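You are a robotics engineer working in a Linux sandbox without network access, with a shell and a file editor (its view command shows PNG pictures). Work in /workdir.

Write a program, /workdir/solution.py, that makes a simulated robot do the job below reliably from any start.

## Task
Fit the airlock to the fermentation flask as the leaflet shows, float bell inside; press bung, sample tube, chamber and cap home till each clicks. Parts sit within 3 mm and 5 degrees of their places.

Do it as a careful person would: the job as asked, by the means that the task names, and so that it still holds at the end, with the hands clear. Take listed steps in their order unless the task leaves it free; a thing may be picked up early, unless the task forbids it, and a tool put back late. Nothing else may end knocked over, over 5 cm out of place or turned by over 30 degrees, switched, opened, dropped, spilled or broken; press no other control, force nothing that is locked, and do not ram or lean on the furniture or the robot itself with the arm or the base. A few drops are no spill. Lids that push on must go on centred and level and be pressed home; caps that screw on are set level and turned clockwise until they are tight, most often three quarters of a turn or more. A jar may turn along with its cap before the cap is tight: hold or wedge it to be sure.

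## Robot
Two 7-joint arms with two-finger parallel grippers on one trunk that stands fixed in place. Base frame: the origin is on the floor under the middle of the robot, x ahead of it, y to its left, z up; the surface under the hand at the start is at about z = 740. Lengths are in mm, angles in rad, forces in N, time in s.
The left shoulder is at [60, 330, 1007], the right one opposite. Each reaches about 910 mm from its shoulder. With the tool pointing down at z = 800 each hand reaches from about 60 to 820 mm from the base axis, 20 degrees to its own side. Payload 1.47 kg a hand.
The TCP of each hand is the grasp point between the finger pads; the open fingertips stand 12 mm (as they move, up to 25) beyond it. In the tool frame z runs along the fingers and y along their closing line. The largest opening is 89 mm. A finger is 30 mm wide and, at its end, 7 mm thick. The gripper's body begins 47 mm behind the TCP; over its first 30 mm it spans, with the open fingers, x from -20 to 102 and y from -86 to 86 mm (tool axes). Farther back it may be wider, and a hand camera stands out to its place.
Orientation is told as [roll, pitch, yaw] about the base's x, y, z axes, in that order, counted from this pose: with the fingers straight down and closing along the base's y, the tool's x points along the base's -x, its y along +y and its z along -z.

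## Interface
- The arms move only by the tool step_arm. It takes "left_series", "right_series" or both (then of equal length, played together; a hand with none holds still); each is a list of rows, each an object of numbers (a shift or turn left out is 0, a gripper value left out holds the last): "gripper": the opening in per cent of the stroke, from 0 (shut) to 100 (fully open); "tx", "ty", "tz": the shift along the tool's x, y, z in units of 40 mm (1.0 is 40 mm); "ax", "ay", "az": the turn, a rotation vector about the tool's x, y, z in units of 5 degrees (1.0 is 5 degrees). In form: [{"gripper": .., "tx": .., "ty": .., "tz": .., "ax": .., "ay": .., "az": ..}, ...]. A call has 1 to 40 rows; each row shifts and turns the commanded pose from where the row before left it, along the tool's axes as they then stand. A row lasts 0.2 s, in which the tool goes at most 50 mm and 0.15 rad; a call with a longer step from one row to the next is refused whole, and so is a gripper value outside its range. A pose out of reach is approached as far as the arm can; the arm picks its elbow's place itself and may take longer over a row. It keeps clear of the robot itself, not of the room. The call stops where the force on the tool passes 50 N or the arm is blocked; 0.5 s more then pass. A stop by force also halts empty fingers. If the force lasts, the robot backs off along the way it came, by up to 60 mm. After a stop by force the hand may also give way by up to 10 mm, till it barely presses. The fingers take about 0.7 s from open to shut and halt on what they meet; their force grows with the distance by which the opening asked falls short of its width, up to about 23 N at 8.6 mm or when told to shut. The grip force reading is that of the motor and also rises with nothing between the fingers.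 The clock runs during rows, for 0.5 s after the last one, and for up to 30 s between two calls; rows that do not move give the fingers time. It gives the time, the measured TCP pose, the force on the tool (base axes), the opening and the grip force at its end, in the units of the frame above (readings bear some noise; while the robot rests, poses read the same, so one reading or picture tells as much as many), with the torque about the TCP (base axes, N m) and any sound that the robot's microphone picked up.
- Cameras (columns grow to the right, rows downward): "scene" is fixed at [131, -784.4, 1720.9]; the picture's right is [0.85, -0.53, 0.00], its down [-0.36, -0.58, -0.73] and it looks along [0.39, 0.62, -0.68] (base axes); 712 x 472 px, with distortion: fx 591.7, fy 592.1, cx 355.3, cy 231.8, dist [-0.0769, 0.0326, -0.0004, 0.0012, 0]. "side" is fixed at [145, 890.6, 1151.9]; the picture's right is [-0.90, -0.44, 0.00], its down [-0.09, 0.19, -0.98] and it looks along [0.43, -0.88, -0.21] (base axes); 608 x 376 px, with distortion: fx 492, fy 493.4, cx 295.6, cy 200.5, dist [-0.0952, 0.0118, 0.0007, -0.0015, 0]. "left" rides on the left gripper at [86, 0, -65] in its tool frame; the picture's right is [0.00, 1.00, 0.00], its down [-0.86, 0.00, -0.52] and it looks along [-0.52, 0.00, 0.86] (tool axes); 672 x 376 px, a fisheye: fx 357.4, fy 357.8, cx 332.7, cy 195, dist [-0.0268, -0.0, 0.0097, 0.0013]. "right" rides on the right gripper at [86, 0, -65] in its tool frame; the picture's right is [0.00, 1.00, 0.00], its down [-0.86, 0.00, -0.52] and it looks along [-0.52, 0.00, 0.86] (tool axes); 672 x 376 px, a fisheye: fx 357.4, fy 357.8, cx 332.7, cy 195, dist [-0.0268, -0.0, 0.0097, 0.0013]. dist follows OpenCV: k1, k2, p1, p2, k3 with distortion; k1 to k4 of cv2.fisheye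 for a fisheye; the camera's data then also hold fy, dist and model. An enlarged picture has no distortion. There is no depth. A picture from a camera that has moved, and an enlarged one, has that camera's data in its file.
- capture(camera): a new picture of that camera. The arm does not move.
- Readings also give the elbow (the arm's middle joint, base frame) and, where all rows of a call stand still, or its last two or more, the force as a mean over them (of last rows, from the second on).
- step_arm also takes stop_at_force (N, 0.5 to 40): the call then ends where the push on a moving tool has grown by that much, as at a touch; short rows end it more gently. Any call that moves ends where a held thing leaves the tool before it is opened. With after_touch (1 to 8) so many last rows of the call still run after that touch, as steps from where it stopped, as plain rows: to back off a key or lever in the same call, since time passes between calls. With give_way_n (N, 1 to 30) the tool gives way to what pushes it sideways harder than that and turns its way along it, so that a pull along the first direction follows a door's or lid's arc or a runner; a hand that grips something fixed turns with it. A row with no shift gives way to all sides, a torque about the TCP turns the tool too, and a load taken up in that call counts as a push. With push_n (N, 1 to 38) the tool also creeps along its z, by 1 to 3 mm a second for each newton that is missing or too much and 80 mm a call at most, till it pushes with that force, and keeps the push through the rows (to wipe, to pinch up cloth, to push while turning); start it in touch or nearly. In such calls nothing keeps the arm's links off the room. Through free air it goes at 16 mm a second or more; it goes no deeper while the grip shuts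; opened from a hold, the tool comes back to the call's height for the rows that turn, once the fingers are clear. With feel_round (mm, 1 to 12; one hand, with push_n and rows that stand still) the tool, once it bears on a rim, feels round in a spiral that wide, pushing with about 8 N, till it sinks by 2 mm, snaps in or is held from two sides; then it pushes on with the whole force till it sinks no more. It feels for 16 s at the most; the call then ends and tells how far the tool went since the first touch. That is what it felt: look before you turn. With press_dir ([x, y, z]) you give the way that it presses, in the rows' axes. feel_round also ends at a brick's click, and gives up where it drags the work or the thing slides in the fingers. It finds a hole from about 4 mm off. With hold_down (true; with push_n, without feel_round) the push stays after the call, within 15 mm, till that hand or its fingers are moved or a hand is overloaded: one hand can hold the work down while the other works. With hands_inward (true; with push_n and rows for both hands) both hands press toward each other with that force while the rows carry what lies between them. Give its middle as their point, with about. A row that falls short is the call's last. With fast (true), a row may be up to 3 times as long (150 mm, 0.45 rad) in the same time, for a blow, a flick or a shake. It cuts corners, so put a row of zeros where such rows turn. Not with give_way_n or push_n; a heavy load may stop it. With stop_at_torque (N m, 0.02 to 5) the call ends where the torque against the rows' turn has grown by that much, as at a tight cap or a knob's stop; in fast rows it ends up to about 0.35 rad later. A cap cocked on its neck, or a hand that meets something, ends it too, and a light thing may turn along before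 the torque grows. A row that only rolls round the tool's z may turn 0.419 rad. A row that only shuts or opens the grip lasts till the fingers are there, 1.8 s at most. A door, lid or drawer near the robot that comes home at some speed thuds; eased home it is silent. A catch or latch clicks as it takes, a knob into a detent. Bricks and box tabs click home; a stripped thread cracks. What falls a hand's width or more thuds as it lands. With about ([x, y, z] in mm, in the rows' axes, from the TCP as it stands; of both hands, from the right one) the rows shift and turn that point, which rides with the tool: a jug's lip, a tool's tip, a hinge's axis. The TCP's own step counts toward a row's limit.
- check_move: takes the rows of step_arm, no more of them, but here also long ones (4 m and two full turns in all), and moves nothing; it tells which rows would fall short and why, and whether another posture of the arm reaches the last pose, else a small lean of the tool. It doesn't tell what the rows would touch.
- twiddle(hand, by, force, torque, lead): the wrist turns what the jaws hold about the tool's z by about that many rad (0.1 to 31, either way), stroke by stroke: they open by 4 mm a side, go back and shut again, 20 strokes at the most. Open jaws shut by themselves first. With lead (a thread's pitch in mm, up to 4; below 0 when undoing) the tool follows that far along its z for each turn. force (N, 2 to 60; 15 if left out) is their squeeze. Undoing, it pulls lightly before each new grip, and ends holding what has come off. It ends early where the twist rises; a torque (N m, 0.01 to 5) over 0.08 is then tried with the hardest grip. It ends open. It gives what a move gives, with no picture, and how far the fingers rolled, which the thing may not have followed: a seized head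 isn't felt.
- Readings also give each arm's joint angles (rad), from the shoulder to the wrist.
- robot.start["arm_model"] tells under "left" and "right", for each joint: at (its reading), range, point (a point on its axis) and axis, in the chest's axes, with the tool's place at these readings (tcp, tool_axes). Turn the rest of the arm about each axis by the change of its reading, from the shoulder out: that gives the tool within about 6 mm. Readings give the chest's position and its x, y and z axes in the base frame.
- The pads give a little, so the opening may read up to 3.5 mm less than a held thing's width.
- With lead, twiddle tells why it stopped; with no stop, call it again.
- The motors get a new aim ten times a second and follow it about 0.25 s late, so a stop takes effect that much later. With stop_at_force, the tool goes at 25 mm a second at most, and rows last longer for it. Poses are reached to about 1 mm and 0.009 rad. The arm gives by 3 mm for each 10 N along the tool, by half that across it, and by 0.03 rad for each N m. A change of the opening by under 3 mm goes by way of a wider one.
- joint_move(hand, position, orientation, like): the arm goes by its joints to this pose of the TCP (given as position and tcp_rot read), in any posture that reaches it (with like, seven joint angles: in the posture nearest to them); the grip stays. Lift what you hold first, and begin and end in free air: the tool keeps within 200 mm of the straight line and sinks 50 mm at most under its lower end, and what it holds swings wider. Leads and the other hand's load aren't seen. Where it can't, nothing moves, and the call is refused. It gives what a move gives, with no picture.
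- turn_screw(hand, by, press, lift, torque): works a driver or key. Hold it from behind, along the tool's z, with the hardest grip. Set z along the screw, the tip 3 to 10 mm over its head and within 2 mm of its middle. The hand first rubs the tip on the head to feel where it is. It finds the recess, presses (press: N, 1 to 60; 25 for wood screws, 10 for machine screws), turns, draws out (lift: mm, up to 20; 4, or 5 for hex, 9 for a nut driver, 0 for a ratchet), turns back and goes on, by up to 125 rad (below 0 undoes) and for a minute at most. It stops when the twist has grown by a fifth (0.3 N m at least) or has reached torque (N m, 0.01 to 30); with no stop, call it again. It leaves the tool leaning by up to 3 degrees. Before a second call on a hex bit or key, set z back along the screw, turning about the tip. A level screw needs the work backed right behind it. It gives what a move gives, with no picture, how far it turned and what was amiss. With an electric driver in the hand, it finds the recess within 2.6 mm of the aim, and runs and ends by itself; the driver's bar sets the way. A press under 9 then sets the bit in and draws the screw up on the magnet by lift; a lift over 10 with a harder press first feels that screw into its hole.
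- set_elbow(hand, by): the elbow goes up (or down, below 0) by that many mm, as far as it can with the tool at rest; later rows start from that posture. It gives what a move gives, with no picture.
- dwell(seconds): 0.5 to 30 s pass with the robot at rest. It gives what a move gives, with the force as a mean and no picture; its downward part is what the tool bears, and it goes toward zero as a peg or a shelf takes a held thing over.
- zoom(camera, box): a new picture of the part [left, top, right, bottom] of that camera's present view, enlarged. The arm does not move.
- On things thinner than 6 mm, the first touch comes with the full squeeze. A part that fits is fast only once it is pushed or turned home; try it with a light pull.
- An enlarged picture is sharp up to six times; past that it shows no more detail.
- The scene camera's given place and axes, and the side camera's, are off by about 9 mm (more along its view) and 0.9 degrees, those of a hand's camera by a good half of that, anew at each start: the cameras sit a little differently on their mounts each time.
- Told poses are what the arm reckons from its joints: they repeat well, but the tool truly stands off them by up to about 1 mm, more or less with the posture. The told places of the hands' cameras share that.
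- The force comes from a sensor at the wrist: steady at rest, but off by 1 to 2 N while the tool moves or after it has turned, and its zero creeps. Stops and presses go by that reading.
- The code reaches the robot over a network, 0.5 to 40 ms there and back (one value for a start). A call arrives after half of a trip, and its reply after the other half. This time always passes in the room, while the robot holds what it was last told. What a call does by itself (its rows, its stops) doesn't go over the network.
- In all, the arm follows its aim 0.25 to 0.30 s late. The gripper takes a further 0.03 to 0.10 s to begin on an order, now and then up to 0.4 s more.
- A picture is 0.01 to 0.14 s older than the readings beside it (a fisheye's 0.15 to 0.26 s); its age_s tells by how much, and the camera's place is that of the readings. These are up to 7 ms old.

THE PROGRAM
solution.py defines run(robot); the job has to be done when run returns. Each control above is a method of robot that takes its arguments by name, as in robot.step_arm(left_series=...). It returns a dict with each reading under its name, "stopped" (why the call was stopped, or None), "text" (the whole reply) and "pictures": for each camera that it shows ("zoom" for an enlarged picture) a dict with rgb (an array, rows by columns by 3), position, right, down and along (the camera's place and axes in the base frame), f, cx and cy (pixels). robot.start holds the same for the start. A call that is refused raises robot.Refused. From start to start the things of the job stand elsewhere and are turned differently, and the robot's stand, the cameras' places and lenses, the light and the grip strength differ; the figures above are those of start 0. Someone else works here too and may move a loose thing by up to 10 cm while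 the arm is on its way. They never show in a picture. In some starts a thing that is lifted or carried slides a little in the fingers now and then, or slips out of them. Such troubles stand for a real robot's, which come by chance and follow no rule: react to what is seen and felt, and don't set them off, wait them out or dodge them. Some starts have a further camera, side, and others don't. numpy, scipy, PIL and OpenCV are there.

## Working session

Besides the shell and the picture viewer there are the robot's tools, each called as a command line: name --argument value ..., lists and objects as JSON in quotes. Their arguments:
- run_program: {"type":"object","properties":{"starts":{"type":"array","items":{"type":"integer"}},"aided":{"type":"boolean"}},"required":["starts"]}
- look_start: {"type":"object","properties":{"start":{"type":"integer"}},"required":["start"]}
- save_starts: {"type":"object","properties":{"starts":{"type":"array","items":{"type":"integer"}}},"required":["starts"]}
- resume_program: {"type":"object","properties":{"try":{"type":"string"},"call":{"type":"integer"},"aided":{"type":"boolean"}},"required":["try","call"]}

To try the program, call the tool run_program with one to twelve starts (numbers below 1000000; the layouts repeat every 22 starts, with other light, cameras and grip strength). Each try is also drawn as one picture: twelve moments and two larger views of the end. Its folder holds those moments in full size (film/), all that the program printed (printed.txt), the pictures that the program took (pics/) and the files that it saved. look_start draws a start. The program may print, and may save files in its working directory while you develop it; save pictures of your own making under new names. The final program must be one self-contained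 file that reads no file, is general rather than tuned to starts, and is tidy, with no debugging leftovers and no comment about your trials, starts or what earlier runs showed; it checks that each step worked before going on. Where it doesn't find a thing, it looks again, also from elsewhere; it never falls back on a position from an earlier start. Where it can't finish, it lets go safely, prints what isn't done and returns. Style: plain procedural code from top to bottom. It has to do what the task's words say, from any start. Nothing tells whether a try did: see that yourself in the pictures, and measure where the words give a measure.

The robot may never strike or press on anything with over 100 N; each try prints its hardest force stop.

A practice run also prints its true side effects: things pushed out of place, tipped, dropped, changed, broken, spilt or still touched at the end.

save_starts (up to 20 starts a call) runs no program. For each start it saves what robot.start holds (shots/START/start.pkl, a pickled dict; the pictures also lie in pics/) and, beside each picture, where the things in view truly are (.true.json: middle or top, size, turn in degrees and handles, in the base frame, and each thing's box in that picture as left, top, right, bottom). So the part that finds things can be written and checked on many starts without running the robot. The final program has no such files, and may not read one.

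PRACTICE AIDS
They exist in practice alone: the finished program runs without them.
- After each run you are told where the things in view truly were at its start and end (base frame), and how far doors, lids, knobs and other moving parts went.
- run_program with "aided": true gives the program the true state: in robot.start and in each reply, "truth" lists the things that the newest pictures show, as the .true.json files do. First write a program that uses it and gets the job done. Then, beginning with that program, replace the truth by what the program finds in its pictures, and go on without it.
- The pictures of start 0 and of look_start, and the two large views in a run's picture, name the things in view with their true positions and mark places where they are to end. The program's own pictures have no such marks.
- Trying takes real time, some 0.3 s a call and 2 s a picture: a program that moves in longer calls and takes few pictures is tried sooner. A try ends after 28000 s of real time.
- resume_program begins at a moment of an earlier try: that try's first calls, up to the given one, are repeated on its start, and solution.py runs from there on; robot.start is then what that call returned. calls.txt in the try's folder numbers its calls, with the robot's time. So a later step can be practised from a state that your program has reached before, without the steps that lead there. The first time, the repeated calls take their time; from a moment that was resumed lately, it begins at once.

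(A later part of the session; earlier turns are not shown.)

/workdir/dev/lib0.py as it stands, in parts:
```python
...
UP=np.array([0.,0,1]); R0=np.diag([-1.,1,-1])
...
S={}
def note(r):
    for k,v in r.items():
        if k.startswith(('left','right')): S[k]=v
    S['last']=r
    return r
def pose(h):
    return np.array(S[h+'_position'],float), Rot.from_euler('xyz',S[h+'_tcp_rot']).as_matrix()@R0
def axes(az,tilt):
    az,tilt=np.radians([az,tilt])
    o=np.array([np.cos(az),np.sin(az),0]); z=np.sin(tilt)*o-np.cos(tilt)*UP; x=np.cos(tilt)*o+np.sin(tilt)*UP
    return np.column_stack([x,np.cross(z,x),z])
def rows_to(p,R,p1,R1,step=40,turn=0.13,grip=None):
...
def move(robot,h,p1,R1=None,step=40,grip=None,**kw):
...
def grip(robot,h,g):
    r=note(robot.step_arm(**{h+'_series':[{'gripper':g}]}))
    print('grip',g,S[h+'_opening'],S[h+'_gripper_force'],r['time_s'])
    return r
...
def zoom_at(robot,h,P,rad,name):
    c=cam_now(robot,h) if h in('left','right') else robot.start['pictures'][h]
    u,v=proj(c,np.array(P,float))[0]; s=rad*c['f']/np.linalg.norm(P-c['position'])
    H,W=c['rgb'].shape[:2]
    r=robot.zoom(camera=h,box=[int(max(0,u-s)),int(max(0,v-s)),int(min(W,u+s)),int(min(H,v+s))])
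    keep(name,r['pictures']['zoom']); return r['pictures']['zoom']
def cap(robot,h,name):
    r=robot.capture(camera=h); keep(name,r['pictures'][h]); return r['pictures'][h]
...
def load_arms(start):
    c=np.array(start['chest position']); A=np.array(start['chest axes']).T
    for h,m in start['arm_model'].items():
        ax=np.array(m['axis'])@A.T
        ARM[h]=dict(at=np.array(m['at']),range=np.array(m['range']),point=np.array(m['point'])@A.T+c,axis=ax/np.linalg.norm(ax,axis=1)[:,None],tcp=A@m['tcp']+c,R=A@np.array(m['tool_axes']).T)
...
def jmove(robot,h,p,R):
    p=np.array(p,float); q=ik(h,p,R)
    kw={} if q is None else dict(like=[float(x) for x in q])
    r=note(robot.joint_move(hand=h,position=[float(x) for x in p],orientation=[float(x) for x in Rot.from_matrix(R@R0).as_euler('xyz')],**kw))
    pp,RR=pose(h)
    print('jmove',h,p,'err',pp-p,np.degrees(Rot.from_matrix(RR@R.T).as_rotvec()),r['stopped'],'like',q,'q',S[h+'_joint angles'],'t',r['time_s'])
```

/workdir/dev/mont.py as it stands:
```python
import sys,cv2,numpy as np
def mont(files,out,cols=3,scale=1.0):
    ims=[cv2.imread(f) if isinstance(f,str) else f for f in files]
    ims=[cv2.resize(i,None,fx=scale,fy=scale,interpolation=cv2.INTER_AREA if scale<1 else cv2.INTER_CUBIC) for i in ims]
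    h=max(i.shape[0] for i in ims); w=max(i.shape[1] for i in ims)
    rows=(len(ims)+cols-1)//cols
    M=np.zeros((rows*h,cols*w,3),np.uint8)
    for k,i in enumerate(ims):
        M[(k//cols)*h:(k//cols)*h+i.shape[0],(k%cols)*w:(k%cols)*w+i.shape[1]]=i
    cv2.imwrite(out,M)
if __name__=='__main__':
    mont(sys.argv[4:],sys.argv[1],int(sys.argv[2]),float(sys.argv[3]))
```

View /workdir/dev/m.png

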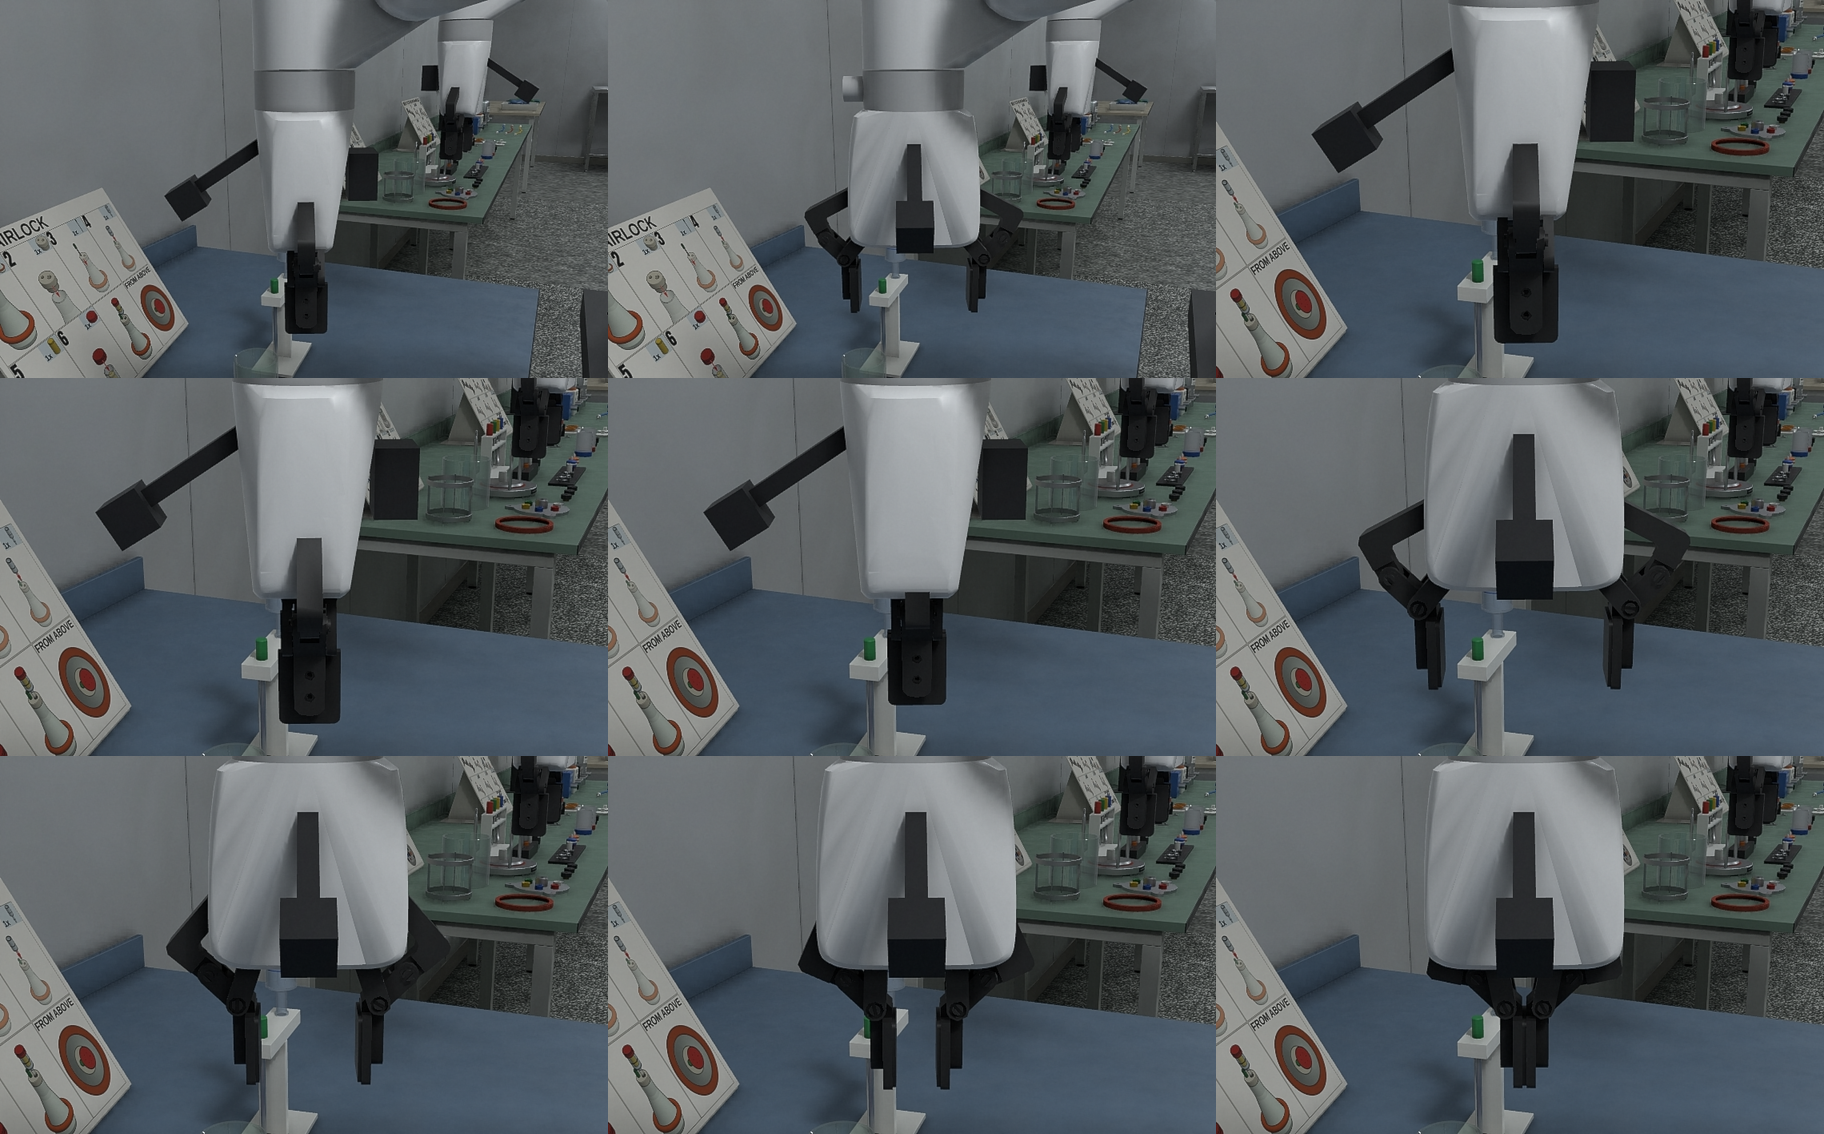

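View /workdir/dev/m2.png

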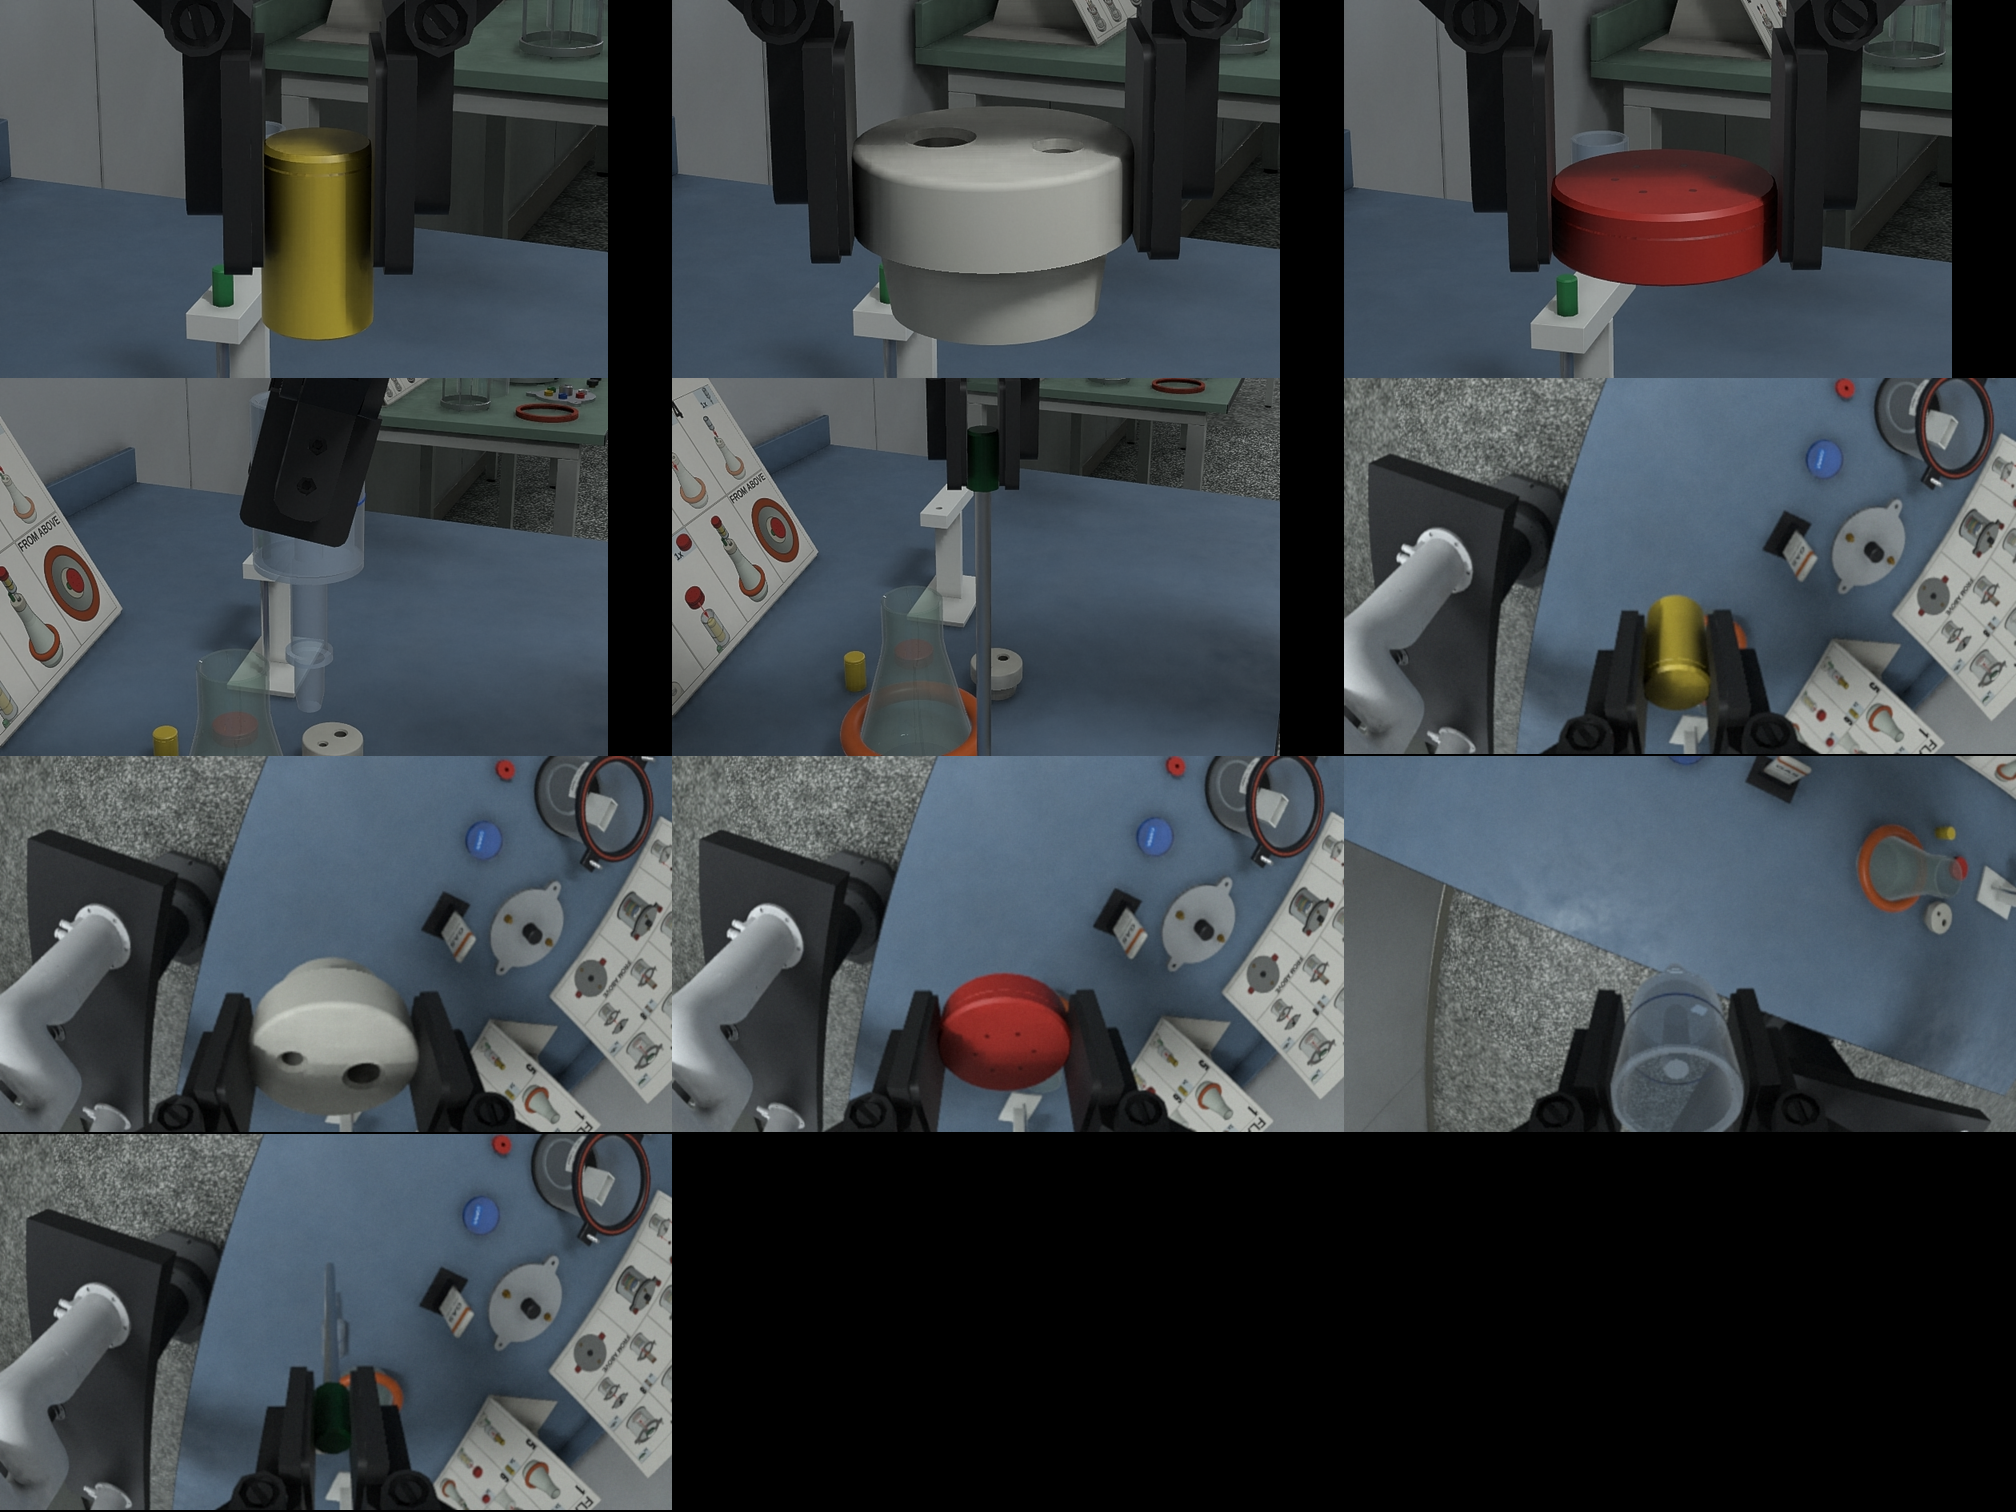

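View /workdir/runs/007_start14/film.png

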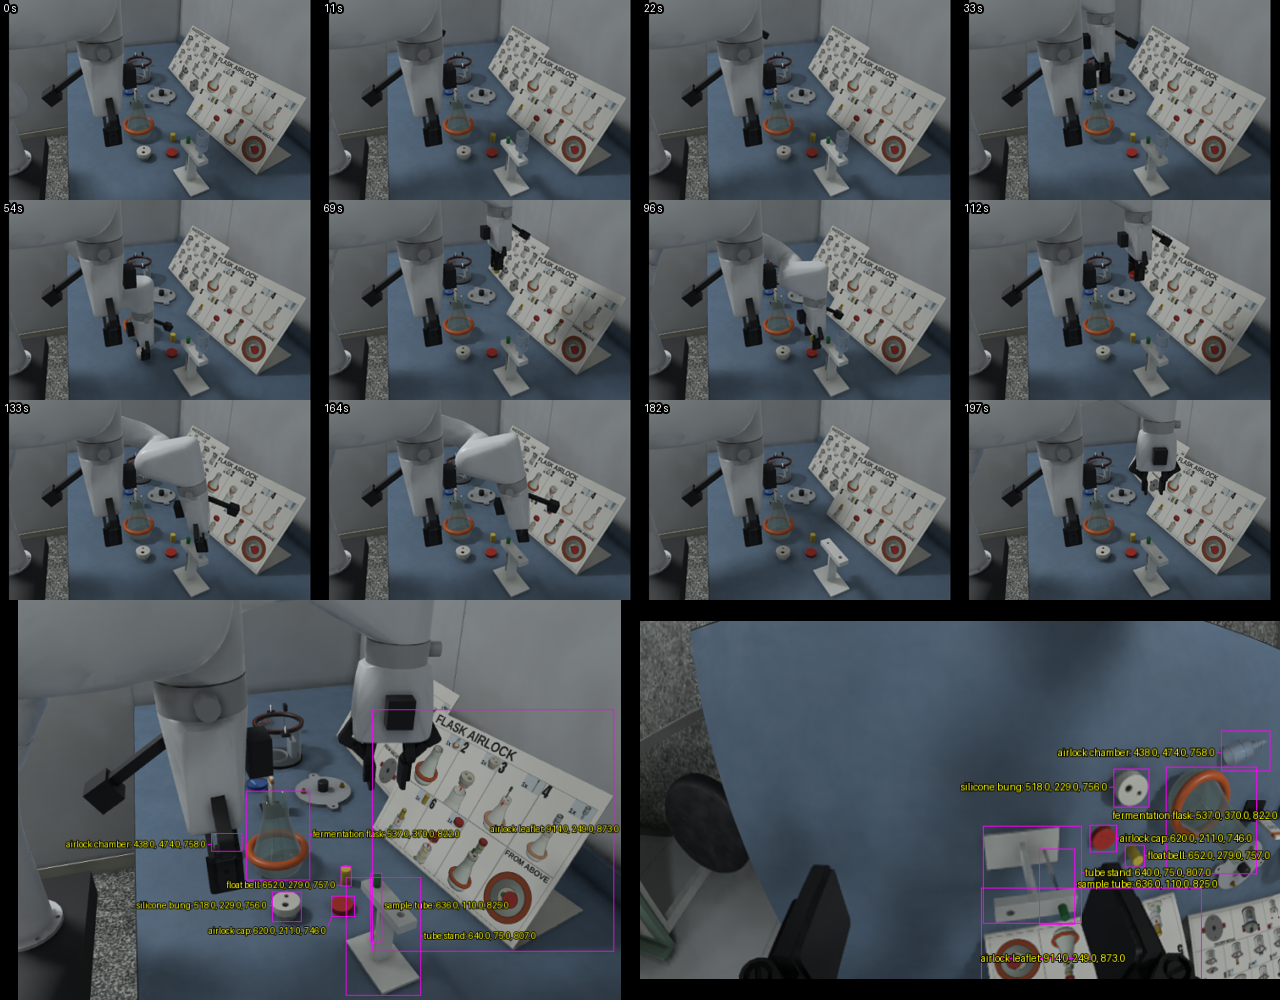

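```bash
cd /workdir; cat >> dev/lib0.py <<'E'
def short(r,h):
    L=[l for l in r['text'].split('\n') if not l.startswith(('left_','right_','chest','time_s','left joints','right joints'))]
    print('   t',r['time_s'],r[h+'_position'],'F',r[h+'_wrist_force'],'T',r[h+'_torque'],'op',r[h+'_opening'],L, [k for k in r if not k.startswith(('left_','right_','chest','time_s','text','stopped','pictures','truth'))])
def truth(robot,*names):
    r=robot.capture(camera='scene')
    for t in r['truth']:
        if t['name'].split()[-1] in names: print('   TRUE',t['name'],t['centre'],t['yaw'],t['tilt'],t['foot_top_z'])
    return {t['name'].split()[-1]:t for t in r['truth']}
def exact(robot,h,p,R,n=3,**kw):
    move(robot,h,p,R,**kw)
    for i in range(n):
        note(robot.dwell(seconds=0.5)); pp,RR=pose(h); print('   settled',pp-p)
        if np.abs(pp-p).max()<0.25: break
        move(robot,h,p,R)
E
cat > dev/e1.py <<'E'
def run(robot):
    note(robot.start); load_arms(robot.start)
    T={t['name'].split()[-1]:t for t in robot.start['truth']}
    h='left'
    R=axes(-15,20); z=R[:,2]
    jmove(robot,h,[500,250,1080],R)
    b=np.array(T['bung']['centre']); f=np.array(T['flask']['centre'])
    P=np.array([b[0],b[1],762])-16*z
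    exact(robot,h,P+[0,0,80],R,grip=85)
    zoom_at(robot,h,b+[0,0,10],40,'bung_look')
    exact(robot,h,P,R,step=20)
    grip(robot,h,0)
    move(robot,h,P+[0,0,230],R,step=25)
    Q=np.array([f[0],f[1],905+6])-16*z
    exact(robot,h,Q+[-50,0,70],R)
    cap(robot,h,'over')
    zoom_at(robot,h,np.array([f[0],f[1],905]),40,'neck')
    zoom_at(robot,h,pose(h)[0]+16*z,40,'held')
    exact(robot,h,Q+[0,0,22],R)
    truth(robot,'bung','flask')
    d=R.T@-UP
    for i in range(30):
        r=note(robot.step_arm(left_series=[dict(tx=d[0]/40,ty=d[1]/40,tz=d[2]/40),{},{}])); short(r,h)
        if r['left_wrist_force'][2]>38: break
    truth(robot,'bung','flask')
    grip(robot,h,85)
    move(robot,h,Q+[-20,0,70],R)
    zoom_at(robot,h,np.array([f[0],f[1],915]),40,'bung_in')
    truth(robot,'bung','flask')
E
cat dev/lib0.py dev/e1.py > solution.py
```

```text
(no output)
```

run_program --starts '[14]' --aided true

```text
start 14: the program ran to its end; ended at 66 s after 63 calls; force stops 0; side effects: none; picture: runs/008_start14/film.png
truly, at the start (base frame, mm): fermentation flask middle [537.0, 370.0, 822.0], turned 75.0 degrees; float bell middle [653.0, 281.0, 757.0], turned 62.0 degrees; silicone bung middle [521.0, 228.0, 756.0], turned -109.0 degrees; sample tube middle [636.0, 111.0, 825.0], turned -83.0 degrees; airlock chamber middle [644.0, 42.0, 909.0], turned -83.0 degrees; airlock cap middle [623.0, 210.0, 746.0], turned 34.0 degrees; tube stand middle [640.0, 76.0, 807.0], turned -83.0 degrees; gas sachet middle [575.0, 580.0, 792.0], turned -90.0 degrees
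truly, at the end (base frame, mm): fermentation flask middle [537.0, 370.0, 822.0], turned 75.0 degrees; float bell middle [653.0, 281.0, 757.0], turned 62.0 degrees; silicone bung middle [537.0, 370.0, 905.0], turned -112.0 degrees; sample tube middle [636.0, 111.0, 825.0], turned -83.0 degrees; airlock chamber middle [644.0, 42.0, 909.0], turned -83.0 degrees; airlock cap middle [623.0, 210.0, 746.0], turned 34.0 degrees; gas sachet middle [575.0, 580.0, 792.0], turned -90.0 degrees; sachet stand middle [575.0, 580.0, 755.0], turned -90.0 degrees; tube stand middle [640.0, 76.0, 807.0], turned -83.0 degrees; jar cover middle [720.0, 625.0, 758.0], turned -90.0 degrees; culture dish middle [565.0, 710.0, 747.0], turned -75.0 degrees; airlock leaflet middle [914.0, 249.0, 873.0], turned -78.0 degrees
0.5, 1.5, -2.7] T [-0.29, -0.13, -0.1] op 51.5 [] ["left joints allow a turn about the tool's z of"]
   t 47.8 [532.0, 372.0, 931.9] F [0.6, 1.6, -2.5] T [-0.3, -0.14, -0.1] op 51.5 [] ["left joints allow a turn about the tool's z of"]
   t 48.9 [532.2, 371.8, 930.7] F [0.6, 1.6, -2.6] T [-0.31, -0.13, -0.1] op 51.5 [] ["left joints allow a turn about the tool's z of"]
   t 50.1 [532.1, 371.7, 929.6] F [0.6, 1.4, -2.8] T [-0.28, -0.1, -0.09] op 51.5 [] ["left joints allow a turn about the tool's z of"]
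   t 51.2 [532.1, 371.7, 928.1] F [0.2, 1.5, -3.1] T [-0.3, -0.13, -0.1] op 51.5 [] ["left joints allow a turn about the tool's z of"]
   t 52.4 [532.2, 371.7, 927.9] F [0.1, 1.7, -3.1] T [-0.28, -0.12, -0.1] op 51.5 [] ["left joints allow a turn about the tool's z of"]
   t 53.5 [532.4, 371.7, 927.3] F [0.2, 2.0, -1.5] T [-0.31, -0.13, -0.1] op 51.5 [] ["left joints allow a turn about the tool's z of"]
   t 54.6 [532.4, 371.7, 927.3] F [-0.3, 1.9, 0.0] T [-0.31, -0.15, -0.1] op 51.5 [] ["left joints allow a turn about the tool's z of"]
   t 55.8 [532.6, 371.7, 927.2] F [-0.7, 2.0, 1.4] T [-0.34, -0.13, -0.11] op 51.5 [] ["left joints allow a turn about the tool's z of"]
   t 57.0 [532.8, 371.7, 927.2] F [-1.3, 1.7, 3.1] T [-0.31, -0.1, -0.1] op 51.5 [] ["left joints allow a turn about the tool's z of"]
   t 58.1 [532.9, 371.6, 927.1] F [-2.3, 1.4, 4.8] T [-0.31, -0.07, -0.09] op 51.5 [] ["left joints allow a turn about the tool's z of"]
   t 59.2 [532.9, 371.6, 927.1] F [-1.0, 1.0, 5.8] T [-0.34, -0.09, -0.1] op 51.5 [] ["left joints allow a turn about the tool's z of"]
   t 60.4 [532.9, 371.6, 927.1] F [-1.9, 1.0, 7.2] T [-0.35, -0.09, -0.11] op 51.5 [] ["left joints allow a turn about the tool's z of"]
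   t 61.5 [533.0, 371.5, 926.8] F [-2.8, 0.7, 8.6] T [-0.31, -0.12, -0.1] op 51.5 [] ["left joints allow a turn about the tool's z of"]
   t 62.7 [532.9, 371.3, 926.1] F [-3.4, 1.0, 9.2] T [-0.46, -0.06, -0.11] op 51.5 ['heard: snap'] ["left joints allow a turn about the tool's z of", 'heard']
   TRUE fermentation flask [537.0, 370.0, 823.0] 75.0 0 [740.0, 905.0]
   TRUE silicone bung [537.0, 370.0, 905.0] -112.0 0 [889.0, 921.0]
grip 85 76.0 0.1 64.5
move left [511.714 371.416 996.035] err [-0.114  0.484 -7.035] [0.187 0.073 0.185] None q [0.089, -0.291, -0.216, 2.382, 0.096, 0.723, -0.449] F [0.1, 2.0, -2.7] t 65.5 []
   TRUE fermentation flask [537.0, 370.0, 822.0] 75.0 0 [740.0, 905.0]
   TRUE silicone bung [537.0, 370.0, 905.0] -112.0 0 [889.0, 921.0]
```

```bash
cd /workdir/runs/008*; sed 's/ q \[[^]]*\]//' printed.txt | cut -c1-220; python3 ../../dev/mont.py ../../dev/m.png 3 1 bung_look.png neck.png held.png bung_in.png over.png
```

```text
jmove left [ 500.  250. 1080.] err [ 0.  -0.3  0.1] [ 0.105 -0.024 -0.064] None like [ 0.166 -0.377  0.     2.206  0.04   0.965 -0.113] t 3.9
move left [515.714 229.416 857.035] err [-0.114 -0.316 -0.535] [ 0.135  0.086 -0.064] None F [-0.2, 1.8, -2.2] t 5.7 []
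   settled [-0.114 -0.216 -0.135]
move left [515.714 229.416 777.035] err [-0.114 -0.316  0.265] [ 0.105 -0.024 -0.064] None F [0.0, 2.1, -2.6] t 8.2 []
   settled [-0.214 -0.216  0.265]
move left [515.714 229.416 777.035] err [0.886 0.184 0.065] [-0.364  0.099  0.448] None F [0.5, 2.1, -2.4] t 10.0 []
   settled [ 0.886  0.184 -0.035]
move left [515.714 229.416 777.035] err [-0.414 -0.216  0.365] [ 0.105 -0.024 -0.064] None F [0.4, 2.1, -2.5] t 11.7 []
   settled [-0.514 -0.416  0.265]
move left [515.714 229.416 777.035] err [-0.214  0.284 -0.935] [ 0.105 -0.024 -0.064] None F [0.1, 1.9, -2.5] t 13.5 []
grip 0 52.0 22.1 15.2
move left [ 515.714  229.416 1007.035] err [-0.014  0.984 -0.235] [-0.185  0.35  -0.028] None F [-0.1, 2.1, -3.3] t 17.7 []
move left [481.714 371.416 996.035] err [ 0.686 -0.216 -0.335] [ 0.157 -0.039 -0.216] None F [0.0, 2.0, -2.9] t 19.1 []
   settled [ 0.886 -0.316 -0.535]
move left [481.714 371.416 996.035] err [-0.214 -0.016 -0.035] [-0.155  0.046 -0.162] None F [-0.1, 2.0, -3.4] t 20.9 []
   settled [ 0.186 -0.016  0.065]
move left [531.714 371.416 948.035] err [0.386 0.784 0.265] [ 0.061 -0.19   0.338] None F [0.2, 2.1, -2.9] t 22.9 []
   settled [-0.114  0.584 -0.335]
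move left [531.714 371.416 948.035] err [0.686 0.184 0.365] [-0.029 -0.107 -0.217] None F [-0.2, 1.8, -3.2] t 24.7 []
   settled [0.686 0.184 0.465]
move left [531.714 371.416 948.035] err [-0.414 -0.616  0.565] [ 0.075 -0.135 -0.178] None F [-0.2, 2.1, -3.3] t 26.4 []
   settled [-0.314 -0.516  0.465]
move left [531.714 371.416 948.035] err [-0.114  0.484 -0.935] [-0.028 -0.107  0.298] None F [0.1, 1.9, -3.0] t 28.2 []
   TRUE fermentation flask [537.0, 370.0, 822.0] 75.0 0 [740.0, 905.0]
   TRUE silicone bung [536.0, 371.0, 926.0] -111.0 0 [910.0, 942.0]
   t 29.4 [531.6, 371.8, 947.2] F [-0.1, 2.1, -3.1] T [-0.31, -0.12, -0.1] op 51.5 [] ["left joints allow a turn about the tool's z of"]
   t 30.5 [531.6, 372.0, 945.9] F [-0.1, 2.1, -3.1] T [-0.3, -0.12, -0.11] op 51.5 [] ["left joints allow a turn about the tool's z of"]
   t 31.7 [531.7, 371.9, 944.8] F [0.2, 2.0, -3.1] T [-0.29, -0.08, -0.11] op 51.5 [] ["left joints allow a turn about the tool's z of"]
   t 32.8 [531.6, 372.0, 943.6] F [0.3, 1.9, -3.1] T [-0.29, -0.07, -0.1] op 51.5 [] ["left joints allow a turn about the tool's z of"]
   t 34.0 [531.7, 371.9, 942.4] F [0.0, 1.9, -3.1] T [-0.28, -0.12, -0.09] op 51.5 [] ["left joints allow a turn about the tool's z of"]
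   t 35.1 [531.8, 371.9, 942.5] F [0.0, 2.1, -3.1] T [-0.31, -0.12, -0.11] op 51.5 [] ["left joints allow a turn about the tool's z of"]
   t 36.3 [531.6, 371.9, 941.1] F [0.1, 1.7, -3.2] T [-0.26, -0.1, -0.09] op 51.5 [] ["left joints allow a turn about the tool's z of"]
   t 37.4 [531.6, 372.0, 940.0] F [0.1, 1.9, -2.9] T [-0.29, -0.1, -0.1] op 51.5 [] ["left joints allow a turn about the tool's z of"]
   t 38.6 [531.8, 372.2, 938.8] F [0.1, 1.9, -3.1] T [-0.29, -0.09, -0.1] op 51.5 [] ["left joints allow a turn about the tool's z of"]
   t 39.7 [531.5, 372.2, 937.7] F [0.0, 2.0, -2.9] T [-0.3, -0.11, -0.1] op 51.5 [] ["left joints allow a turn about the tool's z of"]
   t 40.9 [531.5, 372.2, 937.8] F [0.0, 2.1, -3.1] T [-0.31, -0.11, -0.1] op 51.5 [] ["left joints allow a turn about the tool's z of"]
   t 42.0 [531.7, 372.0, 936.5] F [-0.1, 2.1, -2.9] T [-0.3, -0.11, -0.11] op 51.5 [] ["left joints allow a turn about the tool's z of"]
   t 43.2 [531.6, 372.2, 935.3] F [0.1, 2.2, -3.1] T [-0.33, -0.1, -0.11] op 51.5 [] ["left joints allow a turn about the tool's z of"]
   t 44.3 [531.6, 372.1, 934.0] F [0.3, 2.0, -3.4] T [-0.33, -0.1, -0.11] op 51.5 [] ["left joints allow a turn about the tool's z of"]
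   t 45.5 [531.7, 372.0, 932.7] F [0.7, 1.8, -2.7] T [-0.32, -0.1, -0.11] op 51.5 [] ["left joints allow a turn about the tool's z of"]
   t 46.6 [531.7, 372.0, 932.7] F [0.5, 1.5, -2.7] T [-0.29, -0.13, -0.1] op 51.5 [] ["left joints allow a turn about the tool's z of"]
   t 47.8 [532.0, 372.0, 931.9] F [0.6, 1.6, -2.5] T [-0.3, -0.14, -0.1] op 51.5 [] ["left joints allow a turn about the tool's z of"]
   t 48.9 [532.2, 371.8, 930.7] F [0.6, 1.6, -2.6] T [-0.31, -0.13, -0.1] op 51.5 [] ["left joints allow a turn about the tool's z of"]
   t 50.1 [532.1, 371.7, 929.6] F [0.6, 1.4, -2.8] T [-0.28, -0.1, -0.09] op 51.5 [] ["left joints allow a turn about the tool's z of"]
   t 51.2 [532.1, 371.7, 928.1] F [0.2, 1.5, -3.1] T [-0.3, -0.13, -0.1] op 51.5 [] ["left joints allow a turn about the tool's z of"]
   t 52.4 [532.2, 371.7, 927.9] F [0.1, 1.7, -3.1] T [-0.28, -0.12, -0.1] op 51.5 [] ["left joints allow a turn about the tool's z of"]
   t 53.5 [532.4, 371.7, 927.3] F [0.2, 2.0, -1.5] T [-0.31, -0.13, -0.1] op 51.5 [] ["left joints allow a turn about the tool's z of"]
   t 54.6 [532.4, 371.7, 927.3] F [-0.3, 1.9, 0.0] T [-0.31, -0.15, -0.1] op 51.5 [] ["left joints allow a turn about the tool's z of"]
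   t 55.8 [532.6, 371.7, 927.2] F [-0.7, 2.0, 1.4] T [-0.34, -0.13, -0.11] op 51.5 [] ["left joints allow a turn about the tool's z of"]
   t 57.0 [532.8, 371.7, 927.2] F [-1.3, 1.7, 3.1] T [-0.31, -0.1, -0.1] op 51.5 [] ["left joints allow a turn about the tool's z of"]
   t 58.1 [532.9, 371.6, 927.1] F [-2.3, 1.4, 4.8] T [-0.31, -0.07, -0.09] op 51.5 [] ["left joints allow a turn about the tool's z of"]
   t 59.2 [532.9, 371.6, 927.1] F [-1.0, 1.0, 5.8] T [-0.34, -0.09, -0.1] op 51.5 [] ["left joints allow a turn about the tool's z of"]
   t 60.4 [532.9, 371.6, 927.1] F [-1.9, 1.0, 7.2] T [-0.35, -0.09, -0.11] op 51.5 [] ["left joints allow a turn about the tool's z of"]
   t 61.5 [533.0, 371.5, 926.8] F [-2.8, 0.7, 8.6] T [-0.31, -0.12, -0.1] op 51.5 [] ["left joints allow a turn about the tool's z of"]
   t 62.7 [532.9, 371.3, 926.1] F [-3.4, 1.0, 9.2] T [-0.46, -0.06, -0.11] op 51.5 ['heard: snap'] ["left joints allow a turn about the tool's z of", 'heard']
   TRUE fermentation flask [537.0, 370.0, 823.0] 75.0 0 [740.0, 905.0]
   TRUE silicone bung [537.0, 370.0, 905.0] -112.0 0 [889.0, 921.0]
grip 85 76.0 0.1 64.5
move left [511.714 371.416 996.035] err [-0.114  0.484 -7.035] [0.187 0.073 0.185] None F [0.1, 2.0, -2.7] t 65.5 []
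   TRUE fermentation flask [537.0, 370.0, 822.0] 75.0 0 [740.0, 905.0]
   TRUE silicone bung [537.0, 370.0, 905.0] -112.0 0 [889.0, 921.0]
```

View /workdir/dev/m.png

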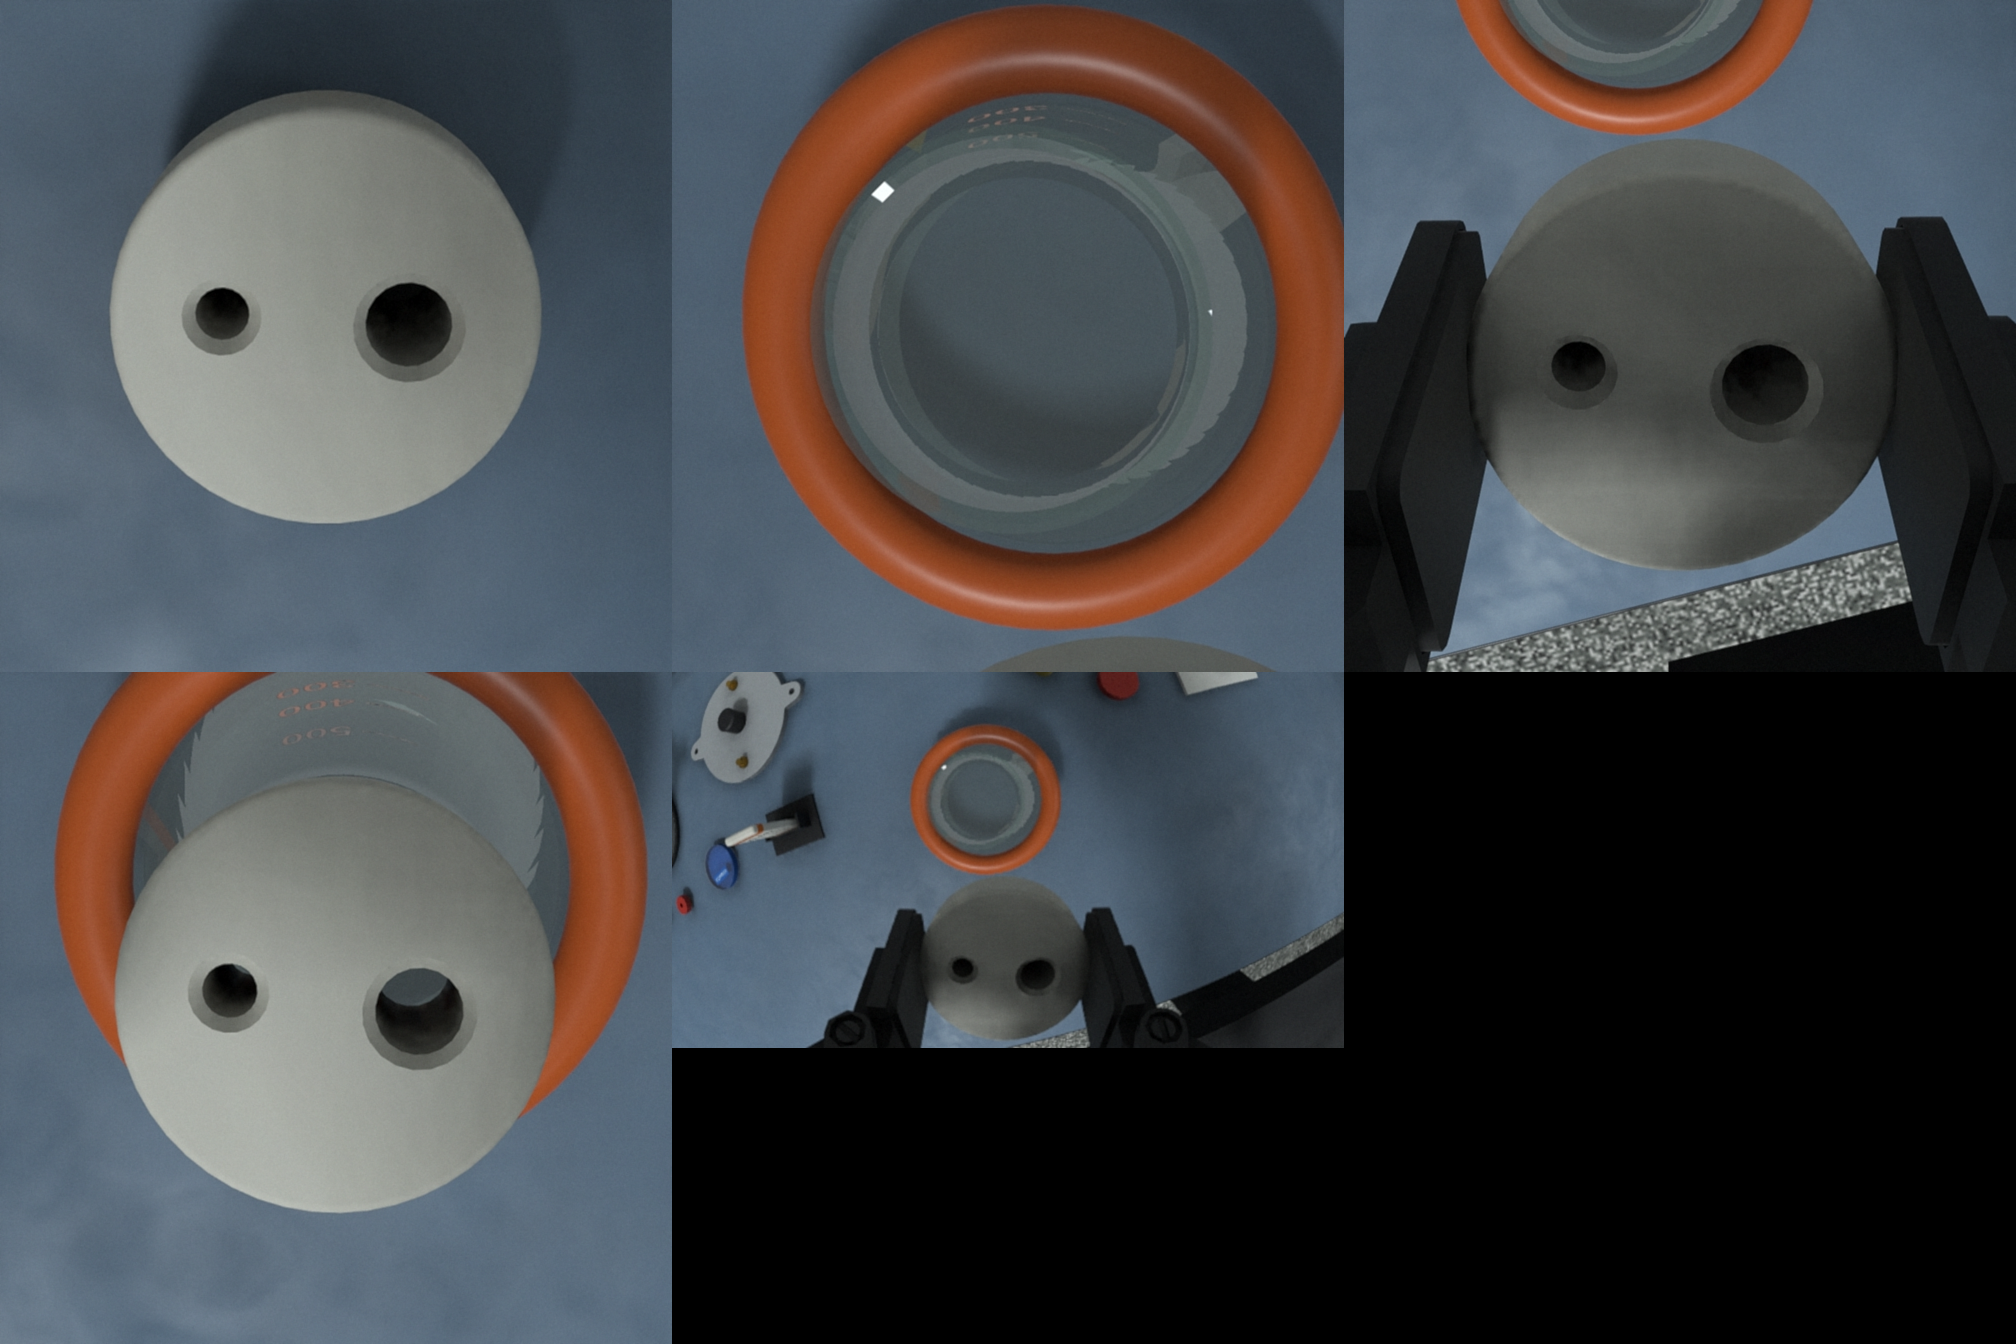

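```bash
cd /workdir; cat >> dev/lib0.py <<'E'
AIM={}
def go(robot,h,p1,R1=None,step=40,grip=None,still=1,quiet=True,**kw):
    p,R=AIM[h]; p1=np.array(p1,float)
    if R1 is None: R1=R
    rows=rows_to(p,R,p1,R1,step=step,grip=grip)+[{}]*still
    r=note(robot.step_arm(**{h+'_series':rows},**kw))
    AIM[h]=(p1,R1)
    if r['stopped'] or 'short' in r['text']:
        pp,RR=pose(h); print('  STOP',r['stopped'])
        if 'line' in (r['stopped'] or ''):
            d=(p1-p)/np.linalg.norm(p1-p); AIM[h]=(p+d*((pp-p)@d),R1)
        else: AIM[h]=(pp,RR)
    if not quiet or 'heard' in r: print('  go',p1,'at',pose(h)[0],'F',S[h+'_wrist_force'],r.get('heard'),S[h+'_opening'])
    return r
def jgo(robot,h,p,R):
    jmove(robot,h,p,R); AIM[h]=(np.array(p,float),R)
def fine(robot,h,pt,W,R):
    go(robot,h,W-R@pt,R,step=25)
    for i in range(5):
        p,RR=pose(h); e=W-(p+RR@pt); 
        if np.abs(e[:2]).max()<.35: break
        go(robot,h,AIM[h][0]+.7*e)
    print('  fine',i,e)
def press(robot,h,pt,depth):
    F0=np.array(S[h+'_wrist_force'])
    r=go(robot,h,AIM[h][0]-depth*UP,stop_at_force=3,still=0,step=10)
    for i in range(25):
        p,R=pose(h); F=np.array(S[h+'_wrist_force'])-F0
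        print('   press',p+R@pt,F,r.get('heard'),S[h+'_opening'])
        if r.get('heard') or F[2]>30: break
        r=go(robot,h,AIM[h][0]-1.5*UP)
E
cat > dev/e1.py <<'E'
def run(robot):
    note(robot.start); s0=pickle.load(open('/workdir/shots/14/start.pkl','rb')); load_arms(s0); robot.start=s0
    note(robot.dwell(seconds=.5))
    h='left'
    jgo(robot,h,[500,250,1080],axes(0,20))
    T=truth(robot)
    f=np.array([537,370,921.]); u=np.array([np.cos(np.radians(-112)),np.sin(np.radians(-112)),0])
    # tube
    R=axes(60,20); R2=axes(0,20); top=np.array([636,111,897.])
    def G(R,P,d): return P-d*R[:,2]
    R=axes(-60,20)
    P=G(R,top-[0,0,12],17)
    go(robot,h,P+[0,0,150],R,grip=35); go(robot,h,P+[0,0,40],R)
    zoom_at(robot,h,top,25,'tube_look')
    fine(robot,h,np.zeros(3),P,R); grip(robot,h,0)
    p,RR=pose(h); pt=RR.T@(top-[0,0,144]-p)
    go(robot,h,P+[0,0,190],step=15)
    hole=f-12.5*u
    fine(robot,h,pt,hole+[0,0,15],R2)
    cap(robot,h,'tube_over'); zoom_at(robot,h,hole,70,'tube_z'); zoom_at(robot,h,hole,25,'tube_z2')
    truth(robot,'tube')
    press(robot,h,pt,140)
    truth(robot,'tube')
    grip(robot,h,35); go(robot,h,AIM[h][0]+[0,0,120])
    truth(robot,'tube')
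    # chamber
    R=axes(-25,25); R2=axes(0,25); top=np.array([644,42,961.])
    P=G(R,top-[0,0,18],12)
    go(robot,h,P+[0,0,120],R,grip=70); go(robot,h,P+[0,0,60],R)
    zoom_at(robot,h,top-[0,0,20],40,'ch_look')
    fine(robot,h,np.zeros(3),P,R); grip(robot,h,0)
    p,RR=pose(h); pt=RR.T@(top-[0,0,104]-p)
    go(robot,h,P+[0,0,120],step=15)
    hole=f+10*u
    fine(robot,h,pt,hole+[0,0,30],R2)
    cap(robot,h,'ch_over'); zoom_at(robot,h,hole+[0,0,100],45,'ch_z')
    truth(robot,'chamber')
    press(robot,h,pt,55)
    truth(robot,'chamber')
    grip(robot,h,70); go(robot,h,AIM[h][0]+[0,0,70])
    zoom_at(robot,h,hole+[0,0,70],40,'ch_in')
    truth(robot,'chamber')
    # bell
    R=axes(-10,20); R2=axes(0,20); top=np.array([653,281,775.])
    P=G(R,top-[0,0,9],17)
    go(robot,h,P+[0,0,300],R,grip=50); go(robot,h,P+[0,0,60],R)
    zoom_at(robot,h,top-[0,0,20],30,'bell_look')
    fine(robot,h,np.zeros(3),P,R); grip(robot,h,0)
    p,RR=pose(h); pt=RR.T@(top-[0,0,35]-p)
    go(robot,h,P+[0,0,300],step=25)
    rim=hole+[0,0,86]
    fine(robot,h,pt,rim+[0,0,20],R2)
    zoom_at(robot,h,rim+[0,0,20],45,'bell_z')
    go(robot,h,AIM[h][0]-[0,0,45],stop_at_force=2,still=0,quiet=False)
    truth(robot,'bell')
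    r=grip(robot,h,40); print(r.get('heard')); go(robot,h,AIM[h][0]+[0,0,60])
    zoom_at(robot,h,rim,30,'bell_in')
    truth(robot,'bell')
    # cap
    R=axes(-70,20); R2=axes(0,20); top=np.array([623,210,753.])
    R=axes(45,20)
    P=np.array([623,210,740+3+15*np.sin(.35)])-22*R[:,2]
    go(robot,h,P+[0,0,300],R,grip=65); go(robot,h,P+[0,0,60],R)
    zoom_at(robot,h,top,35,'cap_look')
    fine(robot,h,np.zeros(3),P,R); grip(robot,h,0)
    p,RR=pose(h); pt=RR.T@(top-[0,0,13]-p)
    go(robot,h,P+[0,0,300],step=25)
    fine(robot,h,pt,rim+[0,0,10],R2)
    zoom_at(robot,h,rim+[0,0,20],45,'cap_z')
    truth(robot,'cap')
    press(robot,h,pt,25)
    truth(robot,'cap')
    grip(robot,h,70); go(robot,h,AIM[h][0]+[0,0,70])
    truth(robot,'cap','bell','chamber','tube','bung')
    zoom_at(robot,'side',f+[0,0,30],70,'done')
E
cat dev/lib0.py dev/e1.py > solution.py
```

```text
(no output)
```

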